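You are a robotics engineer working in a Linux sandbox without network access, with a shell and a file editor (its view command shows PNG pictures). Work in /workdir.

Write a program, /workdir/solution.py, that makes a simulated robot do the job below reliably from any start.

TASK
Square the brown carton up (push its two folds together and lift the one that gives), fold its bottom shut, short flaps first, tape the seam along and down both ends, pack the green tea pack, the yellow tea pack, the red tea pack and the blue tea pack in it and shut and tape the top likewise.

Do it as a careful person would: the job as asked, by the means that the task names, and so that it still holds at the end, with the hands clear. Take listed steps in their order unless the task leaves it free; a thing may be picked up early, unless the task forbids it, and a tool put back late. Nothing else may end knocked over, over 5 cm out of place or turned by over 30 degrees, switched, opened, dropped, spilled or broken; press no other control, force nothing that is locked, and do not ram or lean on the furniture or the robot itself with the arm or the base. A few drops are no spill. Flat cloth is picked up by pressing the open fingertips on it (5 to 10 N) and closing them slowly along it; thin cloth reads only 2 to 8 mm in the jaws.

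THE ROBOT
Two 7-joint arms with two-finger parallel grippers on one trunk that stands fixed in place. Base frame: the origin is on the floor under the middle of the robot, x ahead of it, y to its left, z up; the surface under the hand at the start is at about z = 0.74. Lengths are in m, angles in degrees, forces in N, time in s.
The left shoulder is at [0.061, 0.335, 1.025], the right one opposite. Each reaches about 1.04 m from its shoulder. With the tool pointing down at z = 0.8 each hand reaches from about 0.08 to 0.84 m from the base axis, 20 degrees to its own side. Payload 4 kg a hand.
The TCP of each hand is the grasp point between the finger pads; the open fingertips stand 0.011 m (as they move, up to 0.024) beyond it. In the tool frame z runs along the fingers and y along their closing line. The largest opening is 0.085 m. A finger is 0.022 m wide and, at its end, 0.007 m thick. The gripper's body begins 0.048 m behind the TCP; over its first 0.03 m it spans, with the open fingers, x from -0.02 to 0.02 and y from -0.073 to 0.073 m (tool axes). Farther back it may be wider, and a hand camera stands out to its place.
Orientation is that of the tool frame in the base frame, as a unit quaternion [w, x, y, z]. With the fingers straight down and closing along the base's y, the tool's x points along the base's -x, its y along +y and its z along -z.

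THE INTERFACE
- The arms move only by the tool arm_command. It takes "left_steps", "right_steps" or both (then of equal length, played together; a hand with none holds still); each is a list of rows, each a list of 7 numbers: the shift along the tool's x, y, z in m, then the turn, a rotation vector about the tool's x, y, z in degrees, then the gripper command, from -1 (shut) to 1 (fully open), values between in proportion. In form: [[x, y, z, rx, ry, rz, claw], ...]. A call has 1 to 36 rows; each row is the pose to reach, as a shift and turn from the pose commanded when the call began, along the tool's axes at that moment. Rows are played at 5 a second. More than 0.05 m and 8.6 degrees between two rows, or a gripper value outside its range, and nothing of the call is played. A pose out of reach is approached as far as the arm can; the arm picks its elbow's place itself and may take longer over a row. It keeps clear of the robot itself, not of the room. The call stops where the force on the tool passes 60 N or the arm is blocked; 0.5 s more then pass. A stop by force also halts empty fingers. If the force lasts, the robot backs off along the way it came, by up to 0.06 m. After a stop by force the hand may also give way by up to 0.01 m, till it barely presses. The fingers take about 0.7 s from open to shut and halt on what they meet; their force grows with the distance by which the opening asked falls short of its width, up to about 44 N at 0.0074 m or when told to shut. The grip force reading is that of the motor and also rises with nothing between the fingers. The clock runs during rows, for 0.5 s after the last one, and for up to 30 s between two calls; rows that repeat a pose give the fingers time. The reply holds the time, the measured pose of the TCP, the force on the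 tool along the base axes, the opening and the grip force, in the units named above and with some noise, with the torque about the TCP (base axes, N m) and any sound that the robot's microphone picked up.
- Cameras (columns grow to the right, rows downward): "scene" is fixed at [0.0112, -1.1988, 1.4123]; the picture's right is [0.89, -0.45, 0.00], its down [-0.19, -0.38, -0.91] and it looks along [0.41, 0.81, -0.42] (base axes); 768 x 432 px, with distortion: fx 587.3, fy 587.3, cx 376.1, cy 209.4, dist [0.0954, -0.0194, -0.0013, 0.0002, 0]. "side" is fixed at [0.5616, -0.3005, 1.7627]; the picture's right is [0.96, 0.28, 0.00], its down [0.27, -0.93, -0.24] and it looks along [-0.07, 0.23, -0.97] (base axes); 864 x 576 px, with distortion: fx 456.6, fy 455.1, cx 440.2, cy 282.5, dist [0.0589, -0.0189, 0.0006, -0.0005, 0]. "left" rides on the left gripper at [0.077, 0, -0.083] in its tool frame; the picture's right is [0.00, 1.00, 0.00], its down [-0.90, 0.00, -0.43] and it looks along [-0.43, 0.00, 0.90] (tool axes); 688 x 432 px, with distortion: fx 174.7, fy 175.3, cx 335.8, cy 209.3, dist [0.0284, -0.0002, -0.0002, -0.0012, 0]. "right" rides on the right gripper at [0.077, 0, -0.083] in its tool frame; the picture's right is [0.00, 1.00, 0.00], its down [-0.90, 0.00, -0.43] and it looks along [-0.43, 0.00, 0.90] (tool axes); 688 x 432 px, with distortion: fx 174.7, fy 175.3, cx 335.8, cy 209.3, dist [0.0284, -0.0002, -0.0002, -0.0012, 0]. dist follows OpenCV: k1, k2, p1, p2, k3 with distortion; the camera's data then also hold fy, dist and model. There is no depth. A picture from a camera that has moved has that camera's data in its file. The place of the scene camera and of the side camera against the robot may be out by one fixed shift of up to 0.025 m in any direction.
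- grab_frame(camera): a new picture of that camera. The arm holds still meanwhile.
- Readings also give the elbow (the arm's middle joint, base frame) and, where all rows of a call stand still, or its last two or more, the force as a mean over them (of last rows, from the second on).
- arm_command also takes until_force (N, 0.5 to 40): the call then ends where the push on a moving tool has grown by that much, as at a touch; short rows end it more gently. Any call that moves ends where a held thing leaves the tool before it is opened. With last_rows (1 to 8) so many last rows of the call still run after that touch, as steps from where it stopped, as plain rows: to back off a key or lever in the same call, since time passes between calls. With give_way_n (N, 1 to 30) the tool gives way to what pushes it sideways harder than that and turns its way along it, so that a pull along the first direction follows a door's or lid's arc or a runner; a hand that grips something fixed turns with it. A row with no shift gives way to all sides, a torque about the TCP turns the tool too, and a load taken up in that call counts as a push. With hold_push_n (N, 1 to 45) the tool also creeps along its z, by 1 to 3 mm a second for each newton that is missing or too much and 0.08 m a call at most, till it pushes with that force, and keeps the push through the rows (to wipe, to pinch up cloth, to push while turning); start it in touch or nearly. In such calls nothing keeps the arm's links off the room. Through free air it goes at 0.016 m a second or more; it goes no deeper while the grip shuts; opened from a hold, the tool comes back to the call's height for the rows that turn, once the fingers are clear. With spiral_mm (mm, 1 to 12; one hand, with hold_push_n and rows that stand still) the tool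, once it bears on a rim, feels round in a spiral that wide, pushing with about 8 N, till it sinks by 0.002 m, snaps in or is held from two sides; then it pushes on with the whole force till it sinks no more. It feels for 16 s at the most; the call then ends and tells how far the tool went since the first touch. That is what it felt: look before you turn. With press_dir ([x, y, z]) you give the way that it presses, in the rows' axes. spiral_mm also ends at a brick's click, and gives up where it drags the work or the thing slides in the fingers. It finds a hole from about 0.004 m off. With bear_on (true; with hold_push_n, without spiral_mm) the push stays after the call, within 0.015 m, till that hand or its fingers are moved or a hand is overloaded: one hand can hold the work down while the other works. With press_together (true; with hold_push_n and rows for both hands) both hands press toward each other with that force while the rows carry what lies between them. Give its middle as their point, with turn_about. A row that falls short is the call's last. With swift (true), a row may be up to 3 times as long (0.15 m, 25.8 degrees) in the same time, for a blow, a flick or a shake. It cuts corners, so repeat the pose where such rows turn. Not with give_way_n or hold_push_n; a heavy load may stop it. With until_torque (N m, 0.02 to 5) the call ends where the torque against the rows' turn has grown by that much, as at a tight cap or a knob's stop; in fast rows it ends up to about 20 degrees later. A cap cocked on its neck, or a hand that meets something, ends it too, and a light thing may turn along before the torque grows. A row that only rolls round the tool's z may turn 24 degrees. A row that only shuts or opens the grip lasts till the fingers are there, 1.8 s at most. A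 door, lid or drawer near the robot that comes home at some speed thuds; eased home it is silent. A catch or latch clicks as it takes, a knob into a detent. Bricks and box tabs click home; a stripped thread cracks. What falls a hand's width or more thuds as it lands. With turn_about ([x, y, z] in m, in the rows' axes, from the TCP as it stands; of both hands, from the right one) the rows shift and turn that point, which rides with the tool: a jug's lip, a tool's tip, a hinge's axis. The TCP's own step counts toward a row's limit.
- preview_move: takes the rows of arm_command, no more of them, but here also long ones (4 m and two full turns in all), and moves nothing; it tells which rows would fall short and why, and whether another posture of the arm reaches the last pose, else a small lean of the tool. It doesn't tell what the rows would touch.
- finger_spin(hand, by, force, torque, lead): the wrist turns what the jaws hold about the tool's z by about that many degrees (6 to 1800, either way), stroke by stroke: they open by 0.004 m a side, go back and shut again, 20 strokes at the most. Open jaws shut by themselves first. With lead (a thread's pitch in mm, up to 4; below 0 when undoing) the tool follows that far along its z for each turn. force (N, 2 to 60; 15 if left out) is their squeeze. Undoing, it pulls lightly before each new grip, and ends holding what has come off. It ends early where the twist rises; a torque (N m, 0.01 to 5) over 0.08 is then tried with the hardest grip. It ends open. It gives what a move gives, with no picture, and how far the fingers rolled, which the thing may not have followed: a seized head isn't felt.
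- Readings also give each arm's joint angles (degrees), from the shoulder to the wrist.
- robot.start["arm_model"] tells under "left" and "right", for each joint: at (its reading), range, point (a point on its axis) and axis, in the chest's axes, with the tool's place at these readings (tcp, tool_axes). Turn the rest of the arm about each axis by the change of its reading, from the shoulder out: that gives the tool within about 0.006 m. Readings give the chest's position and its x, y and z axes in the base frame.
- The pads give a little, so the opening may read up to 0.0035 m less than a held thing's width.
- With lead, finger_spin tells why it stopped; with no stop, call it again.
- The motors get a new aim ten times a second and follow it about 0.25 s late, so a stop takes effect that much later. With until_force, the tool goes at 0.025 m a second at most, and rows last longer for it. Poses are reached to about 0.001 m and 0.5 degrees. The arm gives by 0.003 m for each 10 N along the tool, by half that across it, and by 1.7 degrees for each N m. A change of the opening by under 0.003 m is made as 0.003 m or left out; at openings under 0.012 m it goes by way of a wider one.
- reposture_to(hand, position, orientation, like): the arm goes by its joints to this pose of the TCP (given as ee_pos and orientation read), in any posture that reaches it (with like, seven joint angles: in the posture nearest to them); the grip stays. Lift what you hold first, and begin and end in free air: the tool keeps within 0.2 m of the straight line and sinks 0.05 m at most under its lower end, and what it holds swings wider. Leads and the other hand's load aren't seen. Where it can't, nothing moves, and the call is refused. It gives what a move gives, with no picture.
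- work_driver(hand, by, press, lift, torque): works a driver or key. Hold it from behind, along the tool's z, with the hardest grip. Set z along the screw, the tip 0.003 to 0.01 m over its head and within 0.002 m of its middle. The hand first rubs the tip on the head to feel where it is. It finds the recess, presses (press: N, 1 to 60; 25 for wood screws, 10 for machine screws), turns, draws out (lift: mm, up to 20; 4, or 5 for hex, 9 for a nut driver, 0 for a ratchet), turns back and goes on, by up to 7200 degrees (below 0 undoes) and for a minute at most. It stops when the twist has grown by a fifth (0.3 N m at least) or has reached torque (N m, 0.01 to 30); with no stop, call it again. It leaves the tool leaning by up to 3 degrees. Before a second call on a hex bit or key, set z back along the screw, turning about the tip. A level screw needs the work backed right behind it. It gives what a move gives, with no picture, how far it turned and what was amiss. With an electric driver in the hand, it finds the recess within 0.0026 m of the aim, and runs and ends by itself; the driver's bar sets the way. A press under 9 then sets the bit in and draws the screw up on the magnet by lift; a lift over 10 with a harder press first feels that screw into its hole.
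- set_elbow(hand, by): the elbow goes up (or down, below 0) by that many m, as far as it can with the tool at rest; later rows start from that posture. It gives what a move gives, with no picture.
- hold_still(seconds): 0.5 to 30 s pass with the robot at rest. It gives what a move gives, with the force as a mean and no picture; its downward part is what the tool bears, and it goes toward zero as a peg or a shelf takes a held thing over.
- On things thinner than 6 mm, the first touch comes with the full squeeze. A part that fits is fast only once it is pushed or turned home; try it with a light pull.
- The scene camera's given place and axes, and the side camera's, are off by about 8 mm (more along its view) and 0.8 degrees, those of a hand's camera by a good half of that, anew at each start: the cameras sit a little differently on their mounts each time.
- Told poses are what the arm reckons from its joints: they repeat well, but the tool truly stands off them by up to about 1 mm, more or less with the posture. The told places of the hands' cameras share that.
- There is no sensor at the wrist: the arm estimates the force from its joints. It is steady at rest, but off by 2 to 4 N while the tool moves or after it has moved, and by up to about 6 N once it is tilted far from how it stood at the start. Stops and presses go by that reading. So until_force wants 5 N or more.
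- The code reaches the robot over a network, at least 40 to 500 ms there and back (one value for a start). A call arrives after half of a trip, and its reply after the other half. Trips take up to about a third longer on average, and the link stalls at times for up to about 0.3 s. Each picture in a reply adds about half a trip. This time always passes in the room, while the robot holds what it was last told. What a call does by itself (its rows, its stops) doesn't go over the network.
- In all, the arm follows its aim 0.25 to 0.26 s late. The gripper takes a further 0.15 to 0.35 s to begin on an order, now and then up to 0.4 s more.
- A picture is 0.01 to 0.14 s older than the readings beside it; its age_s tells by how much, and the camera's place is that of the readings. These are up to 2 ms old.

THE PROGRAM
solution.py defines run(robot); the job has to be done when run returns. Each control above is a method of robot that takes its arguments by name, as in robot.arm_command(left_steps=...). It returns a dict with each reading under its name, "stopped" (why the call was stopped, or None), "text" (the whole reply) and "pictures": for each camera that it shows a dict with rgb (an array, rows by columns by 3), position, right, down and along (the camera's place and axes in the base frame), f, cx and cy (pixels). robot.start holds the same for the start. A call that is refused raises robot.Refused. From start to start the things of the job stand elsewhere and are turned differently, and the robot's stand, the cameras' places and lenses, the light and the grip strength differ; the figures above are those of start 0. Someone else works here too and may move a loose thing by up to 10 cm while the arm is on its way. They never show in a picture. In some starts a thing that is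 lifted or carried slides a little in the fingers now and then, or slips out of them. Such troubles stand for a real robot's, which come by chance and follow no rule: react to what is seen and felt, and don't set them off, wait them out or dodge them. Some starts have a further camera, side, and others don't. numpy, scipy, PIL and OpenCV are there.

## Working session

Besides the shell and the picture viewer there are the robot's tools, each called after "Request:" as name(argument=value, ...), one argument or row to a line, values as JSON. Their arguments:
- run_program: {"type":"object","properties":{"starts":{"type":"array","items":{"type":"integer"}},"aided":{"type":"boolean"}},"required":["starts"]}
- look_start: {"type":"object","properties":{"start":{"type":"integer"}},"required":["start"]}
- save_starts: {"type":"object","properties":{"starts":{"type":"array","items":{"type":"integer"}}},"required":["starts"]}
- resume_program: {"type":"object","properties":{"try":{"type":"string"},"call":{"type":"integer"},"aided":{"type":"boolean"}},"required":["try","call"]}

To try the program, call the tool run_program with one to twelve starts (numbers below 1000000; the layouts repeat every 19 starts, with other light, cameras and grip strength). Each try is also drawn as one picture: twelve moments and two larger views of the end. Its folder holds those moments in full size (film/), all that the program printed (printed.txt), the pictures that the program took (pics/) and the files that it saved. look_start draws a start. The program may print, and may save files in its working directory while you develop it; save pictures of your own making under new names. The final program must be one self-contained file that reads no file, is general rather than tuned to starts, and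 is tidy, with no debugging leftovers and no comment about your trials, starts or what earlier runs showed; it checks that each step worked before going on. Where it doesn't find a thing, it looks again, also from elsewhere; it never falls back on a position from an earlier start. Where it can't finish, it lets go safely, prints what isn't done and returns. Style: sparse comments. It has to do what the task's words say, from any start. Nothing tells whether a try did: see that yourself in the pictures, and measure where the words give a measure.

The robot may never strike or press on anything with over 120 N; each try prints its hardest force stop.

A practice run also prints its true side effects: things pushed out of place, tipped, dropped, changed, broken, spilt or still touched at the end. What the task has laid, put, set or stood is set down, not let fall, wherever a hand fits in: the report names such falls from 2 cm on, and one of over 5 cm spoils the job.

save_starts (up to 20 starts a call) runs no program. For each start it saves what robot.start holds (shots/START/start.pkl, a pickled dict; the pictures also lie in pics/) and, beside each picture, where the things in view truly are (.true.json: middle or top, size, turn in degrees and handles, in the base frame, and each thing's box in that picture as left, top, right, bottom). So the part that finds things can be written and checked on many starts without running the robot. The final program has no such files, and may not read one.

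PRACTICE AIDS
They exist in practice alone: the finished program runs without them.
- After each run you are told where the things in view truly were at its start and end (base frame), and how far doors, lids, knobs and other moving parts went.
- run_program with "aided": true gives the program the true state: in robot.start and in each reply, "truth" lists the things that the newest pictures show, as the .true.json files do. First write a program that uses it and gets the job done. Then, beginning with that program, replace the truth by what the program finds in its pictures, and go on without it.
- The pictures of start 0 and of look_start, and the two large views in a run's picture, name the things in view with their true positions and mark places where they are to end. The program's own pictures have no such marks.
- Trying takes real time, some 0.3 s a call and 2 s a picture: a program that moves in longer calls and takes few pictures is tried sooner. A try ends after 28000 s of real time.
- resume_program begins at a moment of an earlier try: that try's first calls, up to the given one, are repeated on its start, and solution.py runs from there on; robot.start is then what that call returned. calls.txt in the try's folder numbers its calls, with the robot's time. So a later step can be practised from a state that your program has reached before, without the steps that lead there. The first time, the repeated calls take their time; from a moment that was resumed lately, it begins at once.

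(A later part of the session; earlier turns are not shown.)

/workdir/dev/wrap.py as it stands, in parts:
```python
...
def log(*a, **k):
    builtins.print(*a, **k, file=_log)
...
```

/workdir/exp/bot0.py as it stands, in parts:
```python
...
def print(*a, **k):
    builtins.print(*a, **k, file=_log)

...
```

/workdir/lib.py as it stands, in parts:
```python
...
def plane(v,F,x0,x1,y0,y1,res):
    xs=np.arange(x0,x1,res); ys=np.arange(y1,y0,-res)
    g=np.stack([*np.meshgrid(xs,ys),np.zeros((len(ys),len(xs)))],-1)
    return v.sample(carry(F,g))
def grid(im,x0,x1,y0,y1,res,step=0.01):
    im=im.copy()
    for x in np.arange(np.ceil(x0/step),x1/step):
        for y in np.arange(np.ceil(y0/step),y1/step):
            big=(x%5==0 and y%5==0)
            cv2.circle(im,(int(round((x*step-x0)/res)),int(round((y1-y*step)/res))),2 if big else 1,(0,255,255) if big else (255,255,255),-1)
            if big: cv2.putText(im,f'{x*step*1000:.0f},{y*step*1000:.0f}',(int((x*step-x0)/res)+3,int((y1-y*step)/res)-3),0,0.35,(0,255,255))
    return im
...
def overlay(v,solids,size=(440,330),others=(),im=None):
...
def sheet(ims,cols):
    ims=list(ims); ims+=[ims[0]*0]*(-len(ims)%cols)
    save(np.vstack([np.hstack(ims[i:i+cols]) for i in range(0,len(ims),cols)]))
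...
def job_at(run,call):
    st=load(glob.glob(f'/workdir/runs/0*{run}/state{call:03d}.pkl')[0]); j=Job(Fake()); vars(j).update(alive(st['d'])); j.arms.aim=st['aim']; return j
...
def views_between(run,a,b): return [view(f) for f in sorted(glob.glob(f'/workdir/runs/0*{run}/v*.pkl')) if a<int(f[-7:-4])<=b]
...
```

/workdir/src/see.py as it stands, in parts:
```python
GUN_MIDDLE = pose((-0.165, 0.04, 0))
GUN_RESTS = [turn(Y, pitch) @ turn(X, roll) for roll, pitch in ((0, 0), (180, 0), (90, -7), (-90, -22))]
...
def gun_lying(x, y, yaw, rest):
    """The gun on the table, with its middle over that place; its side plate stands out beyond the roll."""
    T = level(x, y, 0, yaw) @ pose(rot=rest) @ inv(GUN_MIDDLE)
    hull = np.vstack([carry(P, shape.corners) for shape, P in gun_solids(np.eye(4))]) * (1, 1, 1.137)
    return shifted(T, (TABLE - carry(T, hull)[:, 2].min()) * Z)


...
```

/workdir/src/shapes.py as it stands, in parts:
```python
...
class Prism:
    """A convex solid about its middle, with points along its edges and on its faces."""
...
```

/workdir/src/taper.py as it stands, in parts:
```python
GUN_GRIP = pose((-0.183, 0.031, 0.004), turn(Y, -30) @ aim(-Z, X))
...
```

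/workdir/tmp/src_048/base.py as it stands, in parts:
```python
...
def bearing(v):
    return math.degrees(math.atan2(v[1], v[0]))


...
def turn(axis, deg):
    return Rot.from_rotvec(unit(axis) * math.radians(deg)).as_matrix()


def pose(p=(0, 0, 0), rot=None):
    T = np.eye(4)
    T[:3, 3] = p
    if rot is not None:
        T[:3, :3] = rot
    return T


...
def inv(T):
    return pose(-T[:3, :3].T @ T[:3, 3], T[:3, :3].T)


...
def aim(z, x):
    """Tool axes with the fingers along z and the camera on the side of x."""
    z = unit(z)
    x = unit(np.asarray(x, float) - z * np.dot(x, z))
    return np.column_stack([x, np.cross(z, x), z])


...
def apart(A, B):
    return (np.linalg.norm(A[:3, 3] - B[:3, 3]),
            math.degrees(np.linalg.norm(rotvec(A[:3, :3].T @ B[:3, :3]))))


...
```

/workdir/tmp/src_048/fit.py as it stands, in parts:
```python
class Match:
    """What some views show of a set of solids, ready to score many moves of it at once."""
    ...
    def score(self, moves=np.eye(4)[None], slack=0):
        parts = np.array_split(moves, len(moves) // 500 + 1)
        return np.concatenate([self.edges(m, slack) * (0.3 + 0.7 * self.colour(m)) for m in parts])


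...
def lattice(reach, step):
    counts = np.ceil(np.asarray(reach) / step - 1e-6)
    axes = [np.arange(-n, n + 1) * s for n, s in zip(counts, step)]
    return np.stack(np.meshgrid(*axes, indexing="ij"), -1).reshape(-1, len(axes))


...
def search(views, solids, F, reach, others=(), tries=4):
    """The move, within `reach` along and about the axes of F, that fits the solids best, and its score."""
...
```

Request:
resume_program(
  try="053_start37",
  call=88,
  aided=true,
)

```text
start 37: the program ran to its end; ended at 708 s after 251 calls; force stops 0; side effects: none; picture: runs/056_start37/film.png
truly, at the start (base frame, m): brown carton middle [0.495, -0.165, 0.742], turned -99.0 degrees; tea pack middle [0.347, 0.006, 0.78], turned -178.0 degrees; brown carton inside top [0.451, -0.158, 0.813], turned -99.0 degrees; tea pack middle [0.53, 0.144, 0.78], turned -96.0 degrees; tea pack middle [0.633, 0.176, 0.78], turned -82.0 degrees; tea pack middle [0.605, 0.039, 0.78], turned 132.0 degrees; brown carton back wall middle [0.473, -0.303, 0.751], turned to 178.0 degrees (shut 90.0, open 0.0); brown carton back top flap middle [0.558, -0.317, 0.751], turned to 0.0 degrees (shut 90.0, open 0.0); brown carton left wall middle [0.499, -0.135, 0.748], turned to 2.0 degrees (shut 90.0, open 0.0); brown carton back bottom flap middle [0.388, -0.29, 0.751], turned to 0.0 degrees (shut 90.0, open 0.0); brown carton right wall middle [0.468, -0.333, 0.744], turned to 2.0 degrees (shut 90.0, open 0.0); brown carton front top flap middle [0.58, -0.179, 0.742], turned to 0.0 degrees (shut 90.0, open 0.0); brown carton left top flap middle [0.581, -0.148, 0.748], turned to 0.0 degrees (shut 90.0, open 0.0); brown carton front bottom flap middle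 [0.409, -0.152, 0.742], turned to 0.0 degrees (shut 90.0, open 0.0); brown carton right top flap middle [0.55, -0.346, 0.744], turned to -0.0 degrees (shut 90.0, open 0.0); brown carton left bottom flap middle [0.418, -0.123, 0.748], turned to 0.0 degrees (shut 90.0, open 0.0)
truly, at the end (base frame, m): brown carton middle [0.403, -0.135, 0.861], turned -155.0 degrees; tea pack middle [0.347, 0.006, 0.78], turned -178.0 degrees; brown carton inside top [0.434, -0.2, 0.906], turned -155.0 degrees; tea pack middle [0.53, 0.144, 0.78], turned -96.0 degrees; tea pack middle [0.633, 0.176, 0.78], turned -82.0 degrees; tea pack middle [0.605, 0.039, 0.78], turned 132.0 degrees; brown carton left bottom flap middle [0.494, -0.172, 0.908], turned to 90.0 degrees (shut 90.0, open 0.0); brown carton right bottom flap middle [0.374, -0.228, 0.908], turned to 90.0 degrees (shut 90.0, open 0.0); brown carton front bottom flap middle [0.418, -0.167, 0.912], turned to 90.3 degrees (shut 90.0, open 0.0); brown carton back bottom flap middle [0.449, -0.232, 0.912], turned to 90.3 degrees (shut 90.0, open 0.0); brown carton left wall middle [0.526, -0.156, 0.861], turned to 89.9 degrees (shut 90.0, open 0.0); brown carton right wall middle [0.342, -0.243, 0.861], turned to 89.9 degrees (shut 90.0, open 0.0); brown carton back wall middle [0.464, -0.265, 0.861], turned to 90.1 degrees (shut 90.0, open 0.0); brown carton left top flap middle [0.526, -0.156, 0.779], turned to 0.0 degrees (shut 90.0, open 0.0); brown carton right top flap middle [0.342, -0.243, 0.779], turned to -0.0 degrees (shut 90.0, open 0.0); brown carton front top flap middle [0.403, -0.135, 0.775], turned to 0.9 degrees (shut 90.0, open 0.0)
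truly, parts that move: brown carton back wall turns from 90 (shut) to 0 (open) degrees: 178 at the start, 90.1 to 178 on the way, 90.1 at the end; brown carton back top flap turns from 90 (shut) to 0 (open) degrees: 0 at the start, -0.2 to 3.4 on the way, 3.1 at the end; brown carton left wall turns from 90 (shut) to 0 (open) degrees: 2 at the start, 2 to 89.9 on the way, 89.9 at the end; brown carton back bottom flap turns from 90 (shut) to 0 (open) degrees: 0 at the start, 0 to 90.3 on the way, 90.3 at the end; brown carton right wall turns from 90 (shut) to 0 (open) degrees: 2 at the start, 2 to 89.9 on the way, 89.9 at the end; brown carton front top flap turns from 90 (shut) to 0 (open) degrees: 0 at the start, -5.7 to 1.6 on the way, 0.9 at the end; brown carton left top flap turns from 90 (shut) to 0 (open) degrees: 0 at the start, 0 to 0 on the way, 0 at the end; brown carton front bottom flap turns from 90 (shut) to 0 (open) degrees: 0 at the start, 0 to 90.3 on the way, 90.3 at the end
solution.py:641: RuntimeWarning: divide by zero encountered in divide
  u, v = q[:, 0] / q[:, 2], q[:, 1] / q[:, 2]
tape: the tape did not stick all along
tape: the tape gun is not where it was
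right_gun: the tape gun is not where it was
solution.py:651: RuntimeWarning: divide by zero encountered in divide
  found.append(pick(view.hue(hue), q[:, 0] / q[:, 2], q[:, 1] / q[:, 2]))
```

```bash
cd /workdir; ./nt 56_start37; ./sm 56
```

```text
;tape @88 cpu 1;gun 0.52 err 1.7mm 0.0;BUMP gun drop at 10 of 16;held gun True 0.08 [0. 0. 0.] [0. 0. 0.];held gun True 0.06 [0. 0. 0.] [0. 0. 0.];held gun True 0.10 [0. 0. 0.] [0. 0. 0.];held gun True 0.06 [0. 0. 0.] [0. 0. 0.];held gun True 0.08 [0. 0. 0.] [0. 0. 0.];held gun True 0.08 [0. 0. 0.] [0. 0. 0.];tape ...#.#..........;!! tape the tape did not stick all along
turn_lengthwise @156 cpu 8
tape @165 cpu 10;!! tape the tape gun is not where it was
seek_gun @179 cpu 13;BUMP ('gun', 0.721, -0.5, 0.767, 6);BUMP ('gun', 0.718, -0.492, 0.767, 5);sweep gun 0.30;FOUND gun [ 0.696 -0.487  0.764] [ 0.05  0.08 -1.  ] 6
right_gun @194 cpu 25;!! right_gun the tape gun is not where it was
seek_gun @202 cpu 26;BUMP ('gun', 0.711, -0.477, 0.767, 3);sweep gun 0.26;FOUND gun [ 0.69  -0.471  0.764] [ 0.06  0.07 -1.  ] 4
right_gun @214 cpu 39;gun 0.26 err 20.1mm 176.2;held gun True 0.12 [-27.   0.  -4.] [-180.    0.   -0.]
seek_gun @231 cpu 41;sweep gun 0.48;FOUND gun [ 0.54  -0.533  0.789] [ 0.37 -0.93  0.  ] 6
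right_gun @243 cpu 52;gun 0.32 err 22.7mm 91.9;held gun True 0.36 [-26.8   4.3  -5.2] [90.  -2.1 -1.4]
seek_gun @264 cpu 54;sweep gun 0.59;FOUND gun [ 0.576 -0.538  0.769] [0. 0. 1.] 2
tape @276 cpu 66;gun 0.53 err 2.2mm 0.3;held gun True 0.51 [ 0.8 -0.1  1.3] [0.  0.4 0.9];held gun True 0.50 [0.7 0.2 1. ] [0.  0.2 0.5];held gun True 0.52 [-0.7  0.8  0.3] [0.  0.9 0.3];held gun True 0.51 [ 0.9  0.5 -0.4] [0.  1.6 0.9];held gun True 0.54 [ 0.6 -0.4  0.9] [-0.   2.   1.5];held gun True 0.52 [ 0.5 -0.  -0.3] [-0.   1.4  1.4];tape ################;STOP last;
runs/056_start37 tape leng tape seek righ seek righ seek righ seek tape | repost 5 cpu 66
   min score box 0.32 pack 0.00 gun 0.26 heldgun 0.06 heldpack 0.00 stowed 0.00 sweep 0.26 ...#.#.......... ################
   104 ~ BUMP gun drop at 10 of 16
   153 !! tape the tape did not stick all along
   174 !! tape the tape gun is not where it was
   181 ~ BUMP ('gun', 0.721, -0.5, 0.767, 6)
   191 ~ BUMP ('gun', 0.718, -0.492, 0.767, 5)
   191 ~ FOUND gun [ 0.696 -0.487  0.764] [ 0.05  0.08 -1.  ] 6
   197 !! right_gun the tape gun is not where it was
   211 ~ BUMP ('gun', 0.711, -0.477, 0.767, 3)
   211 ~ FOUND gun [ 0.69  -0.471  0.764] [ 0.06  0.07 -1.  ] 4
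   217 ~ gun 0.26 err 20.1mm 176.2
   224 ~ held gun True 0.12 [-27.   0.  -4.] [-180.    0.   -0.]
   240 ~ FOUND gun [ 0.54  -0.533  0.789] [ 0.37 -0.93  0.  ] 6
   248 ~ gun 0.32 err 22.7mm 91.9
   257 ~ held gun True 0.36 [-26.8   4.3  -5.2] [90.  -2.1 -1.4]
   273 ~ FOUND gun [ 0.576 -0.538  0.769] [0. 0. 1.] 2
   339 STOP last
```

View /workdir/runs/056_start37/film.png

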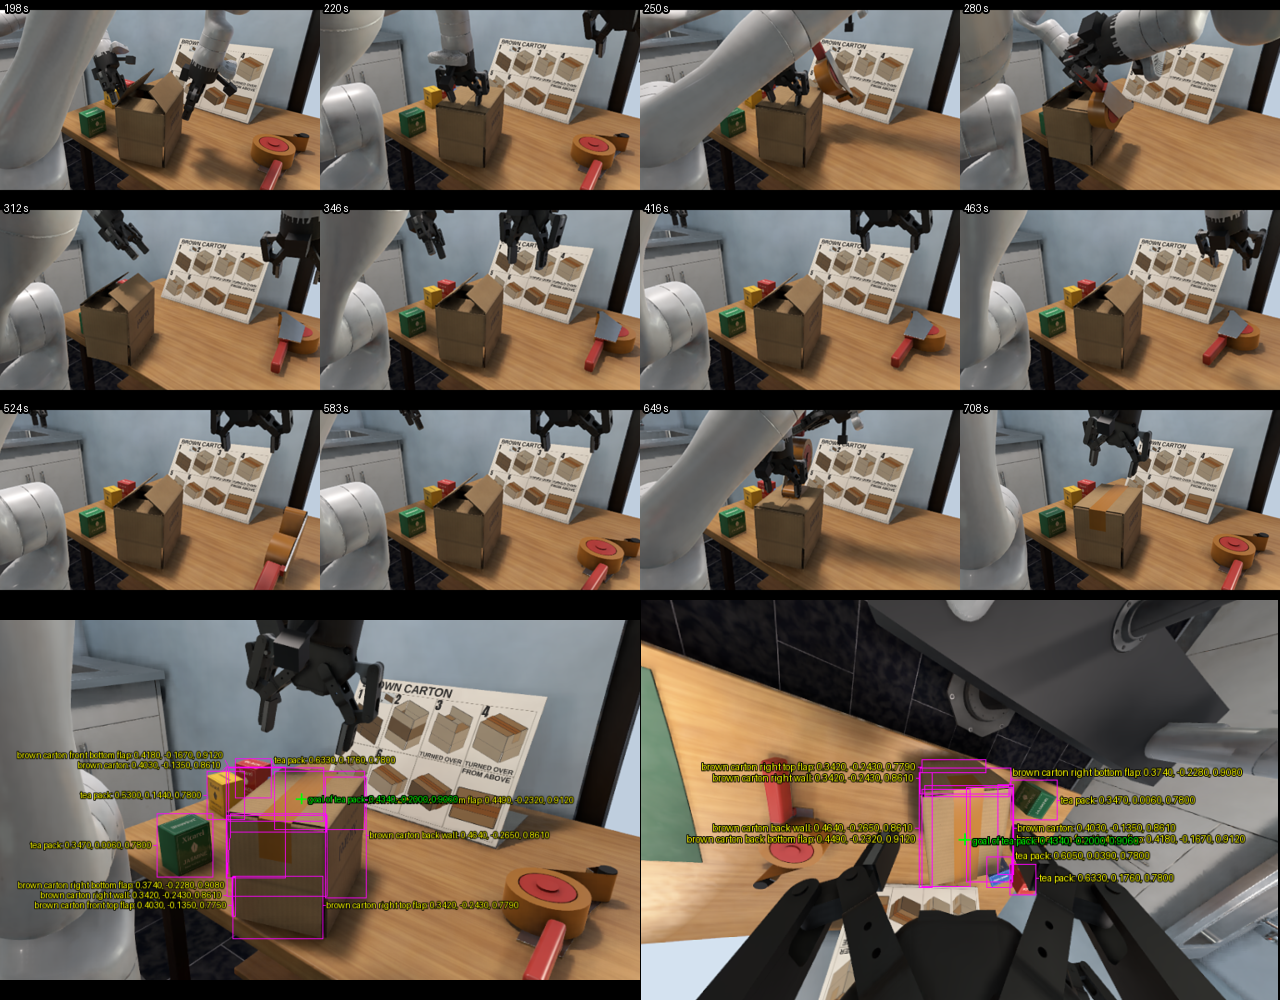

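```bash
cd /workdir; ./lg 56_start37 100 156 110 | grep -v "^~ box" | cut -c1-110 | sed 's/|.*>/>/; s/|.*//' | head -60; sed -n 80,140p lib.py; cat > tmp/t.py <<'E'
from lib import *
vs=views_between('56_start37',179,218)
T=None
J=job_at('56_start37',214)
T=J.gun
vs=[v for v in views_between('56_start37',202,218) if v.hand==R]
ims=[]
for v in vs:
    F=T@pose((0,0,-0.029),turn(X,180))
    ims.append(grid(plane(v,F,-.22,.06,-.13,.06,.0005),-.22,.06,-.13,.06,.0005))
sheet(ims,2)
E
./py tmp/t.py
```

```text
102 descend:3 R:F0,0,1 g60.4 
103 descend:3 R:F-1,1,0 g60.4 
104 take_gun:14 R:F0,1,1 g22.0 s37 
~ BUMP gun drop at 10 of 16
105 tape:21 R:F0,0,-5 g22.0 
~ held gun True 0.08 [0. 0. 0.] [0. 0. 0.]
108 tape:23 R:e1,0,2 F2,-3,1 g22.0 
~ held gun True 0.06 [0. 0. 0.] [0. 0. 0.]
111 tape:25 R:F3,0,-2 g22.0 
112 tape:25 R:F2,0,-2 g22.0 
113 tape:25 R:F0,-1,-2 g22.0 
114 tape:25 R:F2,0,-4 g22.0 
115 tape:25 R:F2,0,-3 g22.0 
~ held gun True 0.10 [0. 0. 0.] [0. 0. 0.]
118 tape:27 R:e-1,4,8 F0,4,11 g22.0 
119 tape:27 R:e-1,6,9 F3,8,12 g24.0 
120 tape:27 R:e-1,5,10 F0,6,16 g26.8 
121 tape:28 L:F-2,-1,1 g75.2 >stop4l left-tool
122 tape:28 L:F-2,-1,0 g75.2 R:F1,-1,-3 g22.4 
123 tape:29 L:F3,-1,1 g74.8 
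124 tape:30 R:F1,1,-4 g22.0 
125 tape:30 R:F1,1,-4 g22.0 
126 tape:30 R:F1,1,-4 g22.0 
127 tape:30 R:F1,2,-3 g22.0 
128 tape:31 L:e0,-2,3 F0,-3,6 g75.2 
129 tape:32 L:e3,-2,14 F2,4,24 g77.6 
~ held gun True 0.06 [0. 0. 0.] [0. 0. 0.]
132 tape:34 R:F0,1,-3 g22.0 
133 tape:34 R:F1,0,-2 g22.0 
134 tape:34 R:F0,-2,-3 g22.4 
135 tape:34 R:F1,0,-3 g22.4 
136 tape:35 R:F-1,0,-4 g22.4 
137 tape:41 L:e-1,0,-37 F0,1,1 g74.8 >stop3l left-tool
138 tape:41 L:F1,-2,1 g74.8 R:F-1,0,-4 g22.4 
~ held gun True 0.08 [0. 0. 0.] [0. 0. 0.]
141 lay_gun:9 R:F1,1,1 g22.4 
~ held gun True 0.08 [0. 0. 0.] [0. 0. 0.]
144 release_gun:5 R:F-1,0,2 g22.0 
145 release_gun:6 R:F-1,1,1 g22.0 
146 release_gun:7 R:F1,0,0 g60.4 s0 
147 release_gun:8 R:F0,0,0 g60.4 
148 tape:43 R:F0,0,0 g60.4 
149 inspect:2 L:F0,-2,1 g84.8 R:F0,0,0 g85.2 
153 inspect:5 L:F1,-2,2 g84.8 R:F0,1,-1 g85.2 
~ tape ...#.#..........
!! tape the tape did not stick all along
154 let_go:4 L:F1,-2,2 g84.8 s0 R:F0,1,-1 g85.2 s0 
155 let_go:5 L:F1,-2,2 g84.8 R:F0,1,-1 g85.2 
156 let_go:7 L:F1,-2,2 g84.8 R:F0,1,-1 g85.2 
== 8 turn_lengthwise call 156 cpu 8
def sheet(ims,cols):
    ims=list(ims); ims+=[ims[0]*0]*(-len(ims)%cols)
    save(np.vstack([np.hstack(ims[i:i+cols]) for i in range(0,len(ims),cols)]))
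def views(d,step=None):
    fs=sorted(glob.glob(f'/workdir/runs/0*{d}/v*.pkl'))
    return [view(f) for f in fs if step is None or load(f)['step'].split()[0] in str(step).split(',')]

exec(_w[_w.index('def plain'):_w.index('def freeze')])
class Fake:
    Refused=KeyError
    start=_d
def job_at(run,call):
    st=load(glob.glob(f'/workdir/runs/0*{run}/state{call:03d}.pkl')[0]); j=Job(Fake()); vars(j).update(alive(st['d'])); j.arms.aim=st['aim']; return j
def states(run): return sorted(int(f[-7:-4]) for f in glob.glob(f'/workdir/runs/0*{run}/state*.pkl'))
def views_between(run,a,b): return [view(f) for f in sorted(glob.glob(f'/workdir/runs/0*{run}/v*.pkl')) if a<int(f[-7:-4])<=b]
def jobs():
    for s,d in sorted(load('/workdir/tmp/jobs.pkl').items()):
        j=Job(Fake()); vars(j).update(alive(d)); yield s,j
```

View /workdir/tmp/a.png

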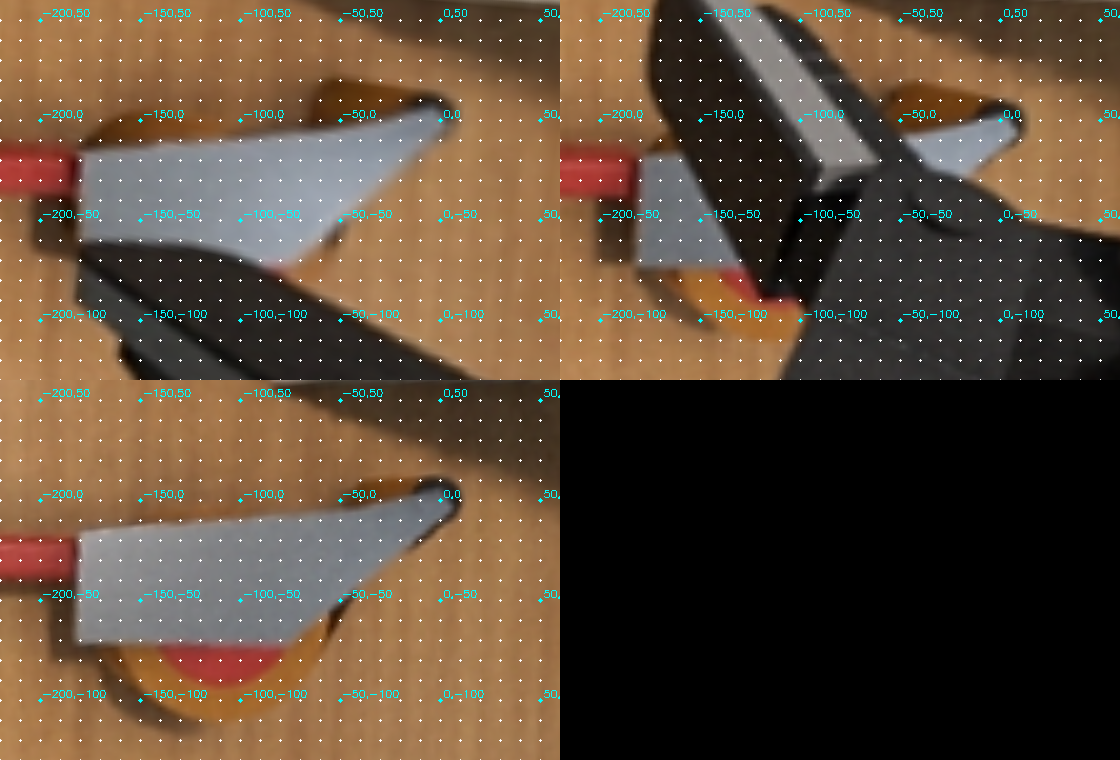

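```bash
cd /workdir; cat > tmp/t.py <<'E'
from lib import *
import lib
J=job_at('56_start37',214)
vs=views_between('56_start37',202,218)
base=gun_solids
def mk(P,z):
    c=np.mean(P,0)
    sh=Prism(np.array(P)-c,0.003,None)
    return lambda T: base(T)+[(sh,T@pose((*c,z)))]
P=np.array([(-0.172,0.016),(-0.04,0.004),(-0.005,0.012),(-0.07,0.073),(-0.172,0.073)]); z=-0.0275
M=J.gun@GUN_MIDDLE
T=gun_lying(*M[:2,3],bearing(M[:,0]),GUN_RESTS[1])
for it in range(4):
    f=mk(P,z)
    M,s=search(vs,f(T),T@GUN_MIDDLE,(0.01,0.01,0,0,0,5)); T=M@T
    print(it,s,(T@GUN_MIDDLE)[:3,3])
    for i in range(5):
        best=max(((Match(vs,mk(P+np.eye(5)[i][:,None]*d,z)(T)).score(slack=int(it<2))[0],tuple(d)) for d in lattice((.004,.004),(.002,.002))/(1+(it>1))))
        P[i]+=best[1]
    z=max((Match(vs,mk(P,zz)(T)).score()[0],zz) for zz in z+np.arange(-.002,.0021,.001))[1]
    print(P.tolist(),z)
M,s=search(vs,mk(P,z)(T),T@GUN_MIDDLE,(0.004,0.004,0.004,4,4,4)); print(s,(M@T@GUN_MIDDLE)[:3]); 
sheet([overlay(v,mk(P,z)(T)) for v in vs if v.hand==R],2)
E
./py tmp/t.py
```

```text
0 0.3101629578472719 [ 0.6879 -0.4681  0.769 ]
[[-0.176, 0.012], [-0.036000000000000004, 0.002], [-0.001, 0.008], [-0.07, 0.077], [-0.176, 0.073]] -0.0265
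1 0.34078067415361 [ 0.6882 -0.469   0.769 ]
[[-0.18, 0.012], [-0.032, 0.0], [0.003, 0.004], [-0.07, 0.077], [-0.18, 0.073]] -0.0265
2 0.3634156187042876 [ 0.6875 -0.4695  0.769 ]
[[-0.182, 0.014], [-0.03, 0.0], [0.003, 0.005], [-0.07100000000000001, 0.077], [-0.182, 0.072]] -0.0265
3 0.37858737033208656 [ 0.6882 -0.4693  0.769 ]
[[-0.184, 0.014], [-0.03, 0.0], [0.003, 0.005], [-0.07100000000000001, 0.077], [-0.182, 0.072]] -0.0265
0.43909896977082097 [[ 0.997   0.0628  0.0443  0.69  ]
 [ 0.0646 -0.9971 -0.0396 -0.4709]
 [ 0.0417  0.0423 -0.9982  0.7656]]
```

View /workdir/tmp/a.png

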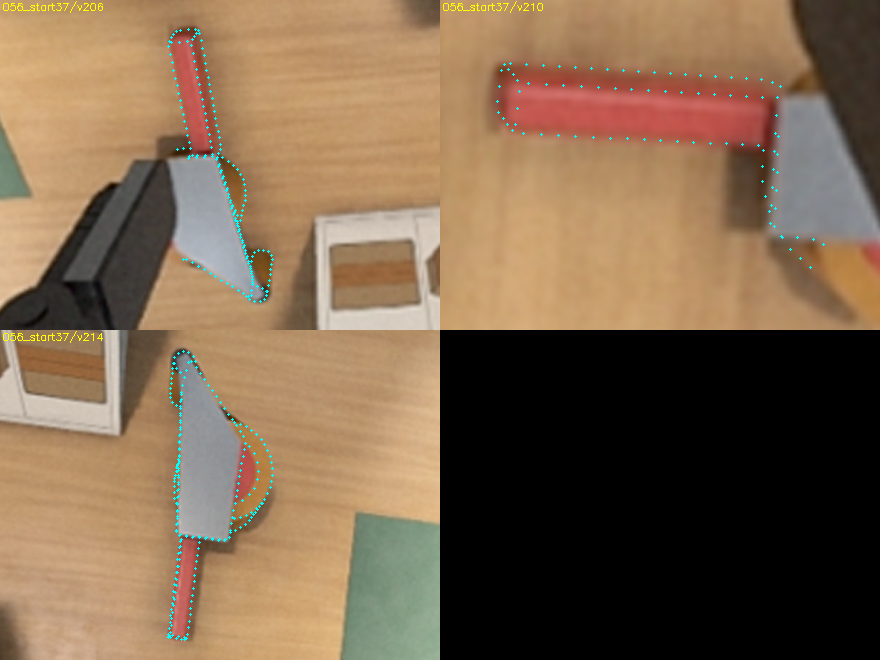

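```bash
cd /workdir; cat > tmp/t.py <<'E'
from lib import *
import re
base=gun_solids
def mk(P,z):
    sh=Prism(np.array(P),0.003,None)
    return lambda T: base(T)+[(sh,T@pose((0,0,z)))]
J=job_at('56_start37',214)
vs=views_between('56_start37',202,218)
P=np.array([[-0.182, 0.014], [-0.03, 0.0], [0.003, 0.005], [-0.071, 0.077], [-0.182, 0.072]]); z=-0.0275
T=J.gun
for it in range(3):
    f=mk(P,z)
    M,s=search(vs,f(T),T@GUN_MIDDLE,(0.004,0.004,0.004,3,3,3)); T=M@T
    for i in range(5):
        best=max(((Match(vs,mk(P+np.eye(5)[i][:,None]*d,z)(T)).score()[0],tuple(d)) for d in lattice((.002,.002),(.001,.001))))
        P[i]+=best[1]
    print(s,P.round(4).tolist(),T[2,:3],(T@GUN_MIDDLE)[2,3])
f=mk(P,z)
for run in ['48_start20','53_start37','53_start10','53_start19']:
    d=glob.glob(f'/workdir/runs/0*{run}')[0]; call=0; out=[]
    for l in open(d+'/log.txt'):
        if l[:1].isdigit(): call=int(l.split()[0])
        if l.startswith(('~ gun ','~ held gun True')):
            v=views_between(run,call,call+2)[-1:]
            if not v: continue
            r=[]
            if l.startswith('~ gun'):
                T=v[0].p['gun']; F=pose((T@GUN_MIDDLE)[:3,3]); reach=(.02,.02,0,0,0,10)
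            else:
                tool=v[0].p['hands'][R]; T=tool@inv(GUN_GRIP); F=pose(tool[:3, 3], aim(np.cross(T[:3, 0], tool[:3, 1]), T[:3, 0])); reach=(0.01, 0.001, 0.005, 0, 4, 1)
            r=[search(v,g(T),F,reach) for g in (base,f)]
            out.append('%s %.2f>%.2f %.1f'%(l[2],r[0][1],r[1][1],1000*apart(r[0][0]@T,r[1][0]@T)[0]))
    print(run,*out[:9],sep=' | ')
E
./py tmp/t.py
```

```text
0.452056017131447 [[-0.181, 0.014], [-0.029, 0.0], [0.004, 0.003], [-0.073, 0.076], [-0.181, 0.072]] [ 0.0586  0.0536 -0.9968] 0.7637944033660885
0.45782202146990353 [[-0.181, 0.015], [-0.027, -0.001], [0.002, 0.005], [-0.075, 0.076], [-0.18, 0.072]] [ 0.0586  0.0547 -0.9968] 0.7637709574860981
0.46083184251896714 [[-0.181, 0.015], [-0.025, -0.001], [0.0, 0.007], [-0.076, 0.076], [-0.18, 0.072]] [ 0.0586  0.0585 -0.9966] 0.7637709574860981
48_start20 | g 0.49>0.47 0.2 | h 0.48>0.44 1.0 | h 0.50>0.46 0.7 | h 0.51>0.46 0.2 | h 0.51>0.48 0.0 | h 0.51>0.47 0.2 | h 0.46>0.43 0.0 | g 0.50>0.47 0.4 | h 0.51>0.46 0.3
53_start37 | g 0.53>0.50 0.1 | h 0.53>0.50 0.0 | h 0.53>0.49 0.1 | h 0.51>0.47 0.1 | h 0.48>0.45 0.5 | h 0.53>0.49 0.3 | h 0.51>0.48 0.6 | g 0.52>0.50 0.1 | h 0.25>0.24 0.1
53_start10 | g 0.42>0.41 0.2 | h 0.51>0.48 0.2 | h 0.47>0.44 0.0 | h 0.48>0.45 0.4 | h 0.50>0.47 0.2 | h 0.50>0.47 0.1 | h 0.47>0.44 0.0
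53_start19 | g 0.52>0.49 0.4 | h 0.49>0.47 0.1 | h 0.50>0.48 0.0 | h 0.52>0.49 0.0 | h 0.46>0.44 0.0 | h 0.51>0.48 0.5 | h 0.27>0.26 0.1 | g 0.54>0.52 0.3 | h 0.43>0.41 0.3
```

```bash
cd /workdir; grep -h "held gun True" runs/0{44,45,46,47,48,53}_*/log.txt | awk '{print $5}' | sort -n | uniq -c | head -14 | tr '\n' ' '; echo; grep -H "held gun True 0.[0123]" runs/0{44,45,46,47,48,53}_*/log.txt | cut -c6-120 | head -30; grep -h "^~ gun " runs/0{44,45,46,47,48,53}_*/log.txt | awk '{print $3}' | sort -n | head -8 | tr '\n' ' '; grep -h "^~ sweep gun " runs/0{44,45,46,47,48,53}_*/log.txt | awk '{print $4}' | sort -n | head -8 | tr '\n' ' '; cat src/cam.py
```

```text
      1 0.25       1 0.28       1 0.34       1 0.35       1 0.36       1 0.37       3 0.38       1 0.39       3 0.40       1 0.41       3 0.42       5 0.43       3 0.44       5 0.45 
046_start14/log.txt:~ held gun True 0.38 [ 1.3  0.1 -4.4] [0.  8.  1.6]
046_start14/log.txt:~ held gun True 0.38 [ 2.1  0.1 -5.7] [0.  8.6 1.8]
046_start14/log.txt:~ held gun True 0.37 [ 2.2 -0.9 -4.9] [0.  8.8 2.6]
046_start14/log.txt:~ held gun True 0.35 [ 1.6  0.1 -5.3] [0.1 8.7 1.7]
046_start16/log.txt:~ held gun True 0.38 [-6.3  2.1  1.8] [ -0.1 -12.4   0.2]
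046_start9/log.txt:~ held gun True 0.28 [-7.1  0.2 11.1] [ 0.  -6.3  1.1]
046_start9/log.txt:~ held gun True 0.34 [-10.    2.2  40.4] [  0.1 -13.9   1.2]
046_start9/log.txt:~ held gun True 0.36 [-8.4  1.7  5.4] [ 0.  -0.8  0.4]
053_start19/log.txt:~ held gun True 0.39 [-4.9  0.9  3.3] [-0.  -6.   0.8]
053_start37/log.txt:~ held gun True 0.25 [-8.2 -0.  26.9] [ 0.  -2.7 -0. ]
0.41 0.45 0.45 0.46 0.47 0.47 0.47 0.47 0.44 0.45 0.48 0.50 0.51 0.51 0.51 0.51 

class View:
    """One picture, freed of its distortion, with its camera."""

    BINS = 12

    def __init__(self, pic, hand, arms=np.zeros((0, 4))):
        self.K = np.array([[pic["f"], 0, pic["cx"]], [0, pic.get("fy", pic["f"]), pic["cy"]], [0, 0, 1]])
        rgb = np.asarray(pic["rgb"], np.uint8)
        self.size = np.array(rgb.shape[1::-1])
        maps = cv2.initUndistortRectifyMap(self.K, vec(*pic.get("dist", [0] * 5)), None, self.K, self.size, cv2.CV_32F)
        self.rgb = cv2.remap(rgb, *maps, cv2.INTER_CUBIC, borderMode=cv2.BORDER_REPLICATE)
        self.valid = cv2.remap(np.ones(rgb.shape[:2], np.float32), *maps, cv2.INTER_LINEAR)
        axes = np.column_stack([pic["right"], pic["down"], pic["along"]])
        self.T = pose(pic["position"], Rot.from_matrix(axes).as_matrix())
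        self.hand, self.arms, self.maps = hand, arms, {}

    def matrix(self):
        return self.K @ inv(self.T)[:3]

    def pixels(self, pts):
        q = carry(self.matrix(), pts)
        return np.where(q[..., 2:] > 0.01, q[..., :2] / np.maximum(q[..., 2:], 0.01), -99)

    def sample(self, pts, image=None):
        return pick(self.rgb if image is None else image, *np.moveaxis(self.pixels(pts), -1, 0))

    def shows(self, pts):
        """Which points are in the picture and not behind an arm."""
        rays, balls = pts - self.T[:3, 3], self.arms[:, :3] - self.T[:3, 3]
        far = np.linalg.norm(rays, axis=-1, keepdims=True)
        along = (rays / far) @ balls.T
        hidden = (along > 0) & (along < far) & ((balls ** 2).sum(1) - along ** 2 < self.arms[:, 3] ** 2)
        return (self.sample(pts, self.valid) > 0.99) & ~hidden.any(-1)

    def edges(self, slack):
        """How much each pixel looks like an edge, for each direction, stacked into one tall picture."""
        if slack not in self.maps:
            if slack:
                self.maps[slack] = cv2.dilate(self.edges(0), cv2.getStructuringElement(cv2.MORPH_ELLIPSE, (2 * slack + 1,) * 2))
                return self.maps[slack]
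            light = np.log(cv2.GaussianBlur(self.rgb.astype(np.float32), (0, 0), 0.6) + 14)
            tint = cv2.GaussianBlur(light - light.mean(2, keepdims=True), (0, 0), 0.7)
            layers = np.dstack([light.mean(2), 1.5 * tint])
            gx, gy = (cv2.Scharr(layers, -1, i, 1 - i) / 32 for i in (1, 0))
            xx, xy, yy = (gx * gx).sum(2), (gx * gy).sum(2), (gy * gy).sum(2)
            power = xx + yy + 1e-9
            peak = np.sqrt(power / (0.5 * power + 0.5 * cv2.dilate(power, np.ones((5, 5))) + 0.02 ** 2)) ** 3
            planes = []
            for a in np.arange(self.BINS) * 180 / self.BINS:
                share = (xx * sind(a) ** 2 - xy * sind(2 * a) + yy * cosd(a) ** 2) / power
                planes.append(np.uint8(255 * peak * np.clip(4 * share - 3, 0, 1) + 0.5))
            self.maps[0] = np.vstack(planes)
        return self.maps[slack]

    def hue(self, name):
        """How well each pixel has that colour."""
        if name not in self.maps:
            h, s, v = cv2.split(cv2.cvtColor(cv2.GaussianBlur(self.rgb.astype(np.float32), (0, 0), 0.8) + 2, cv2.COLOR_RGB2HSV))
            middle, spread, pale = HUES[name]
            self.maps[name] = (np.clip(3 - 2 * np.abs(wrap(h - middle)) / spread, 0, 1)
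                               * np.clip((s - pale) / 0.1, 0, 1) * np.clip((v - 10) / 10, 0, 1))
        return self.maps[name]


def pick(image, u, v):
    u2, v2 = (np.atleast_2d(np.asarray(a, np.float32)) for a in (u, v))
    if not u2.size:
        return np.zeros(np.shape(u) + image.shape[2:])
    return cv2.remap(image, u2, v2, cv2.INTER_LINEAR).reshape(np.shape(u) + image.shape[2:])grep: runs/045_*/log.txt: No such file or directory
grep: runs/045_*/log.txt: No such file or directory
grep: runs/045_*/log.txt: No such file or directory
grep: runs/045_*/log.txt: No such file or directory
```

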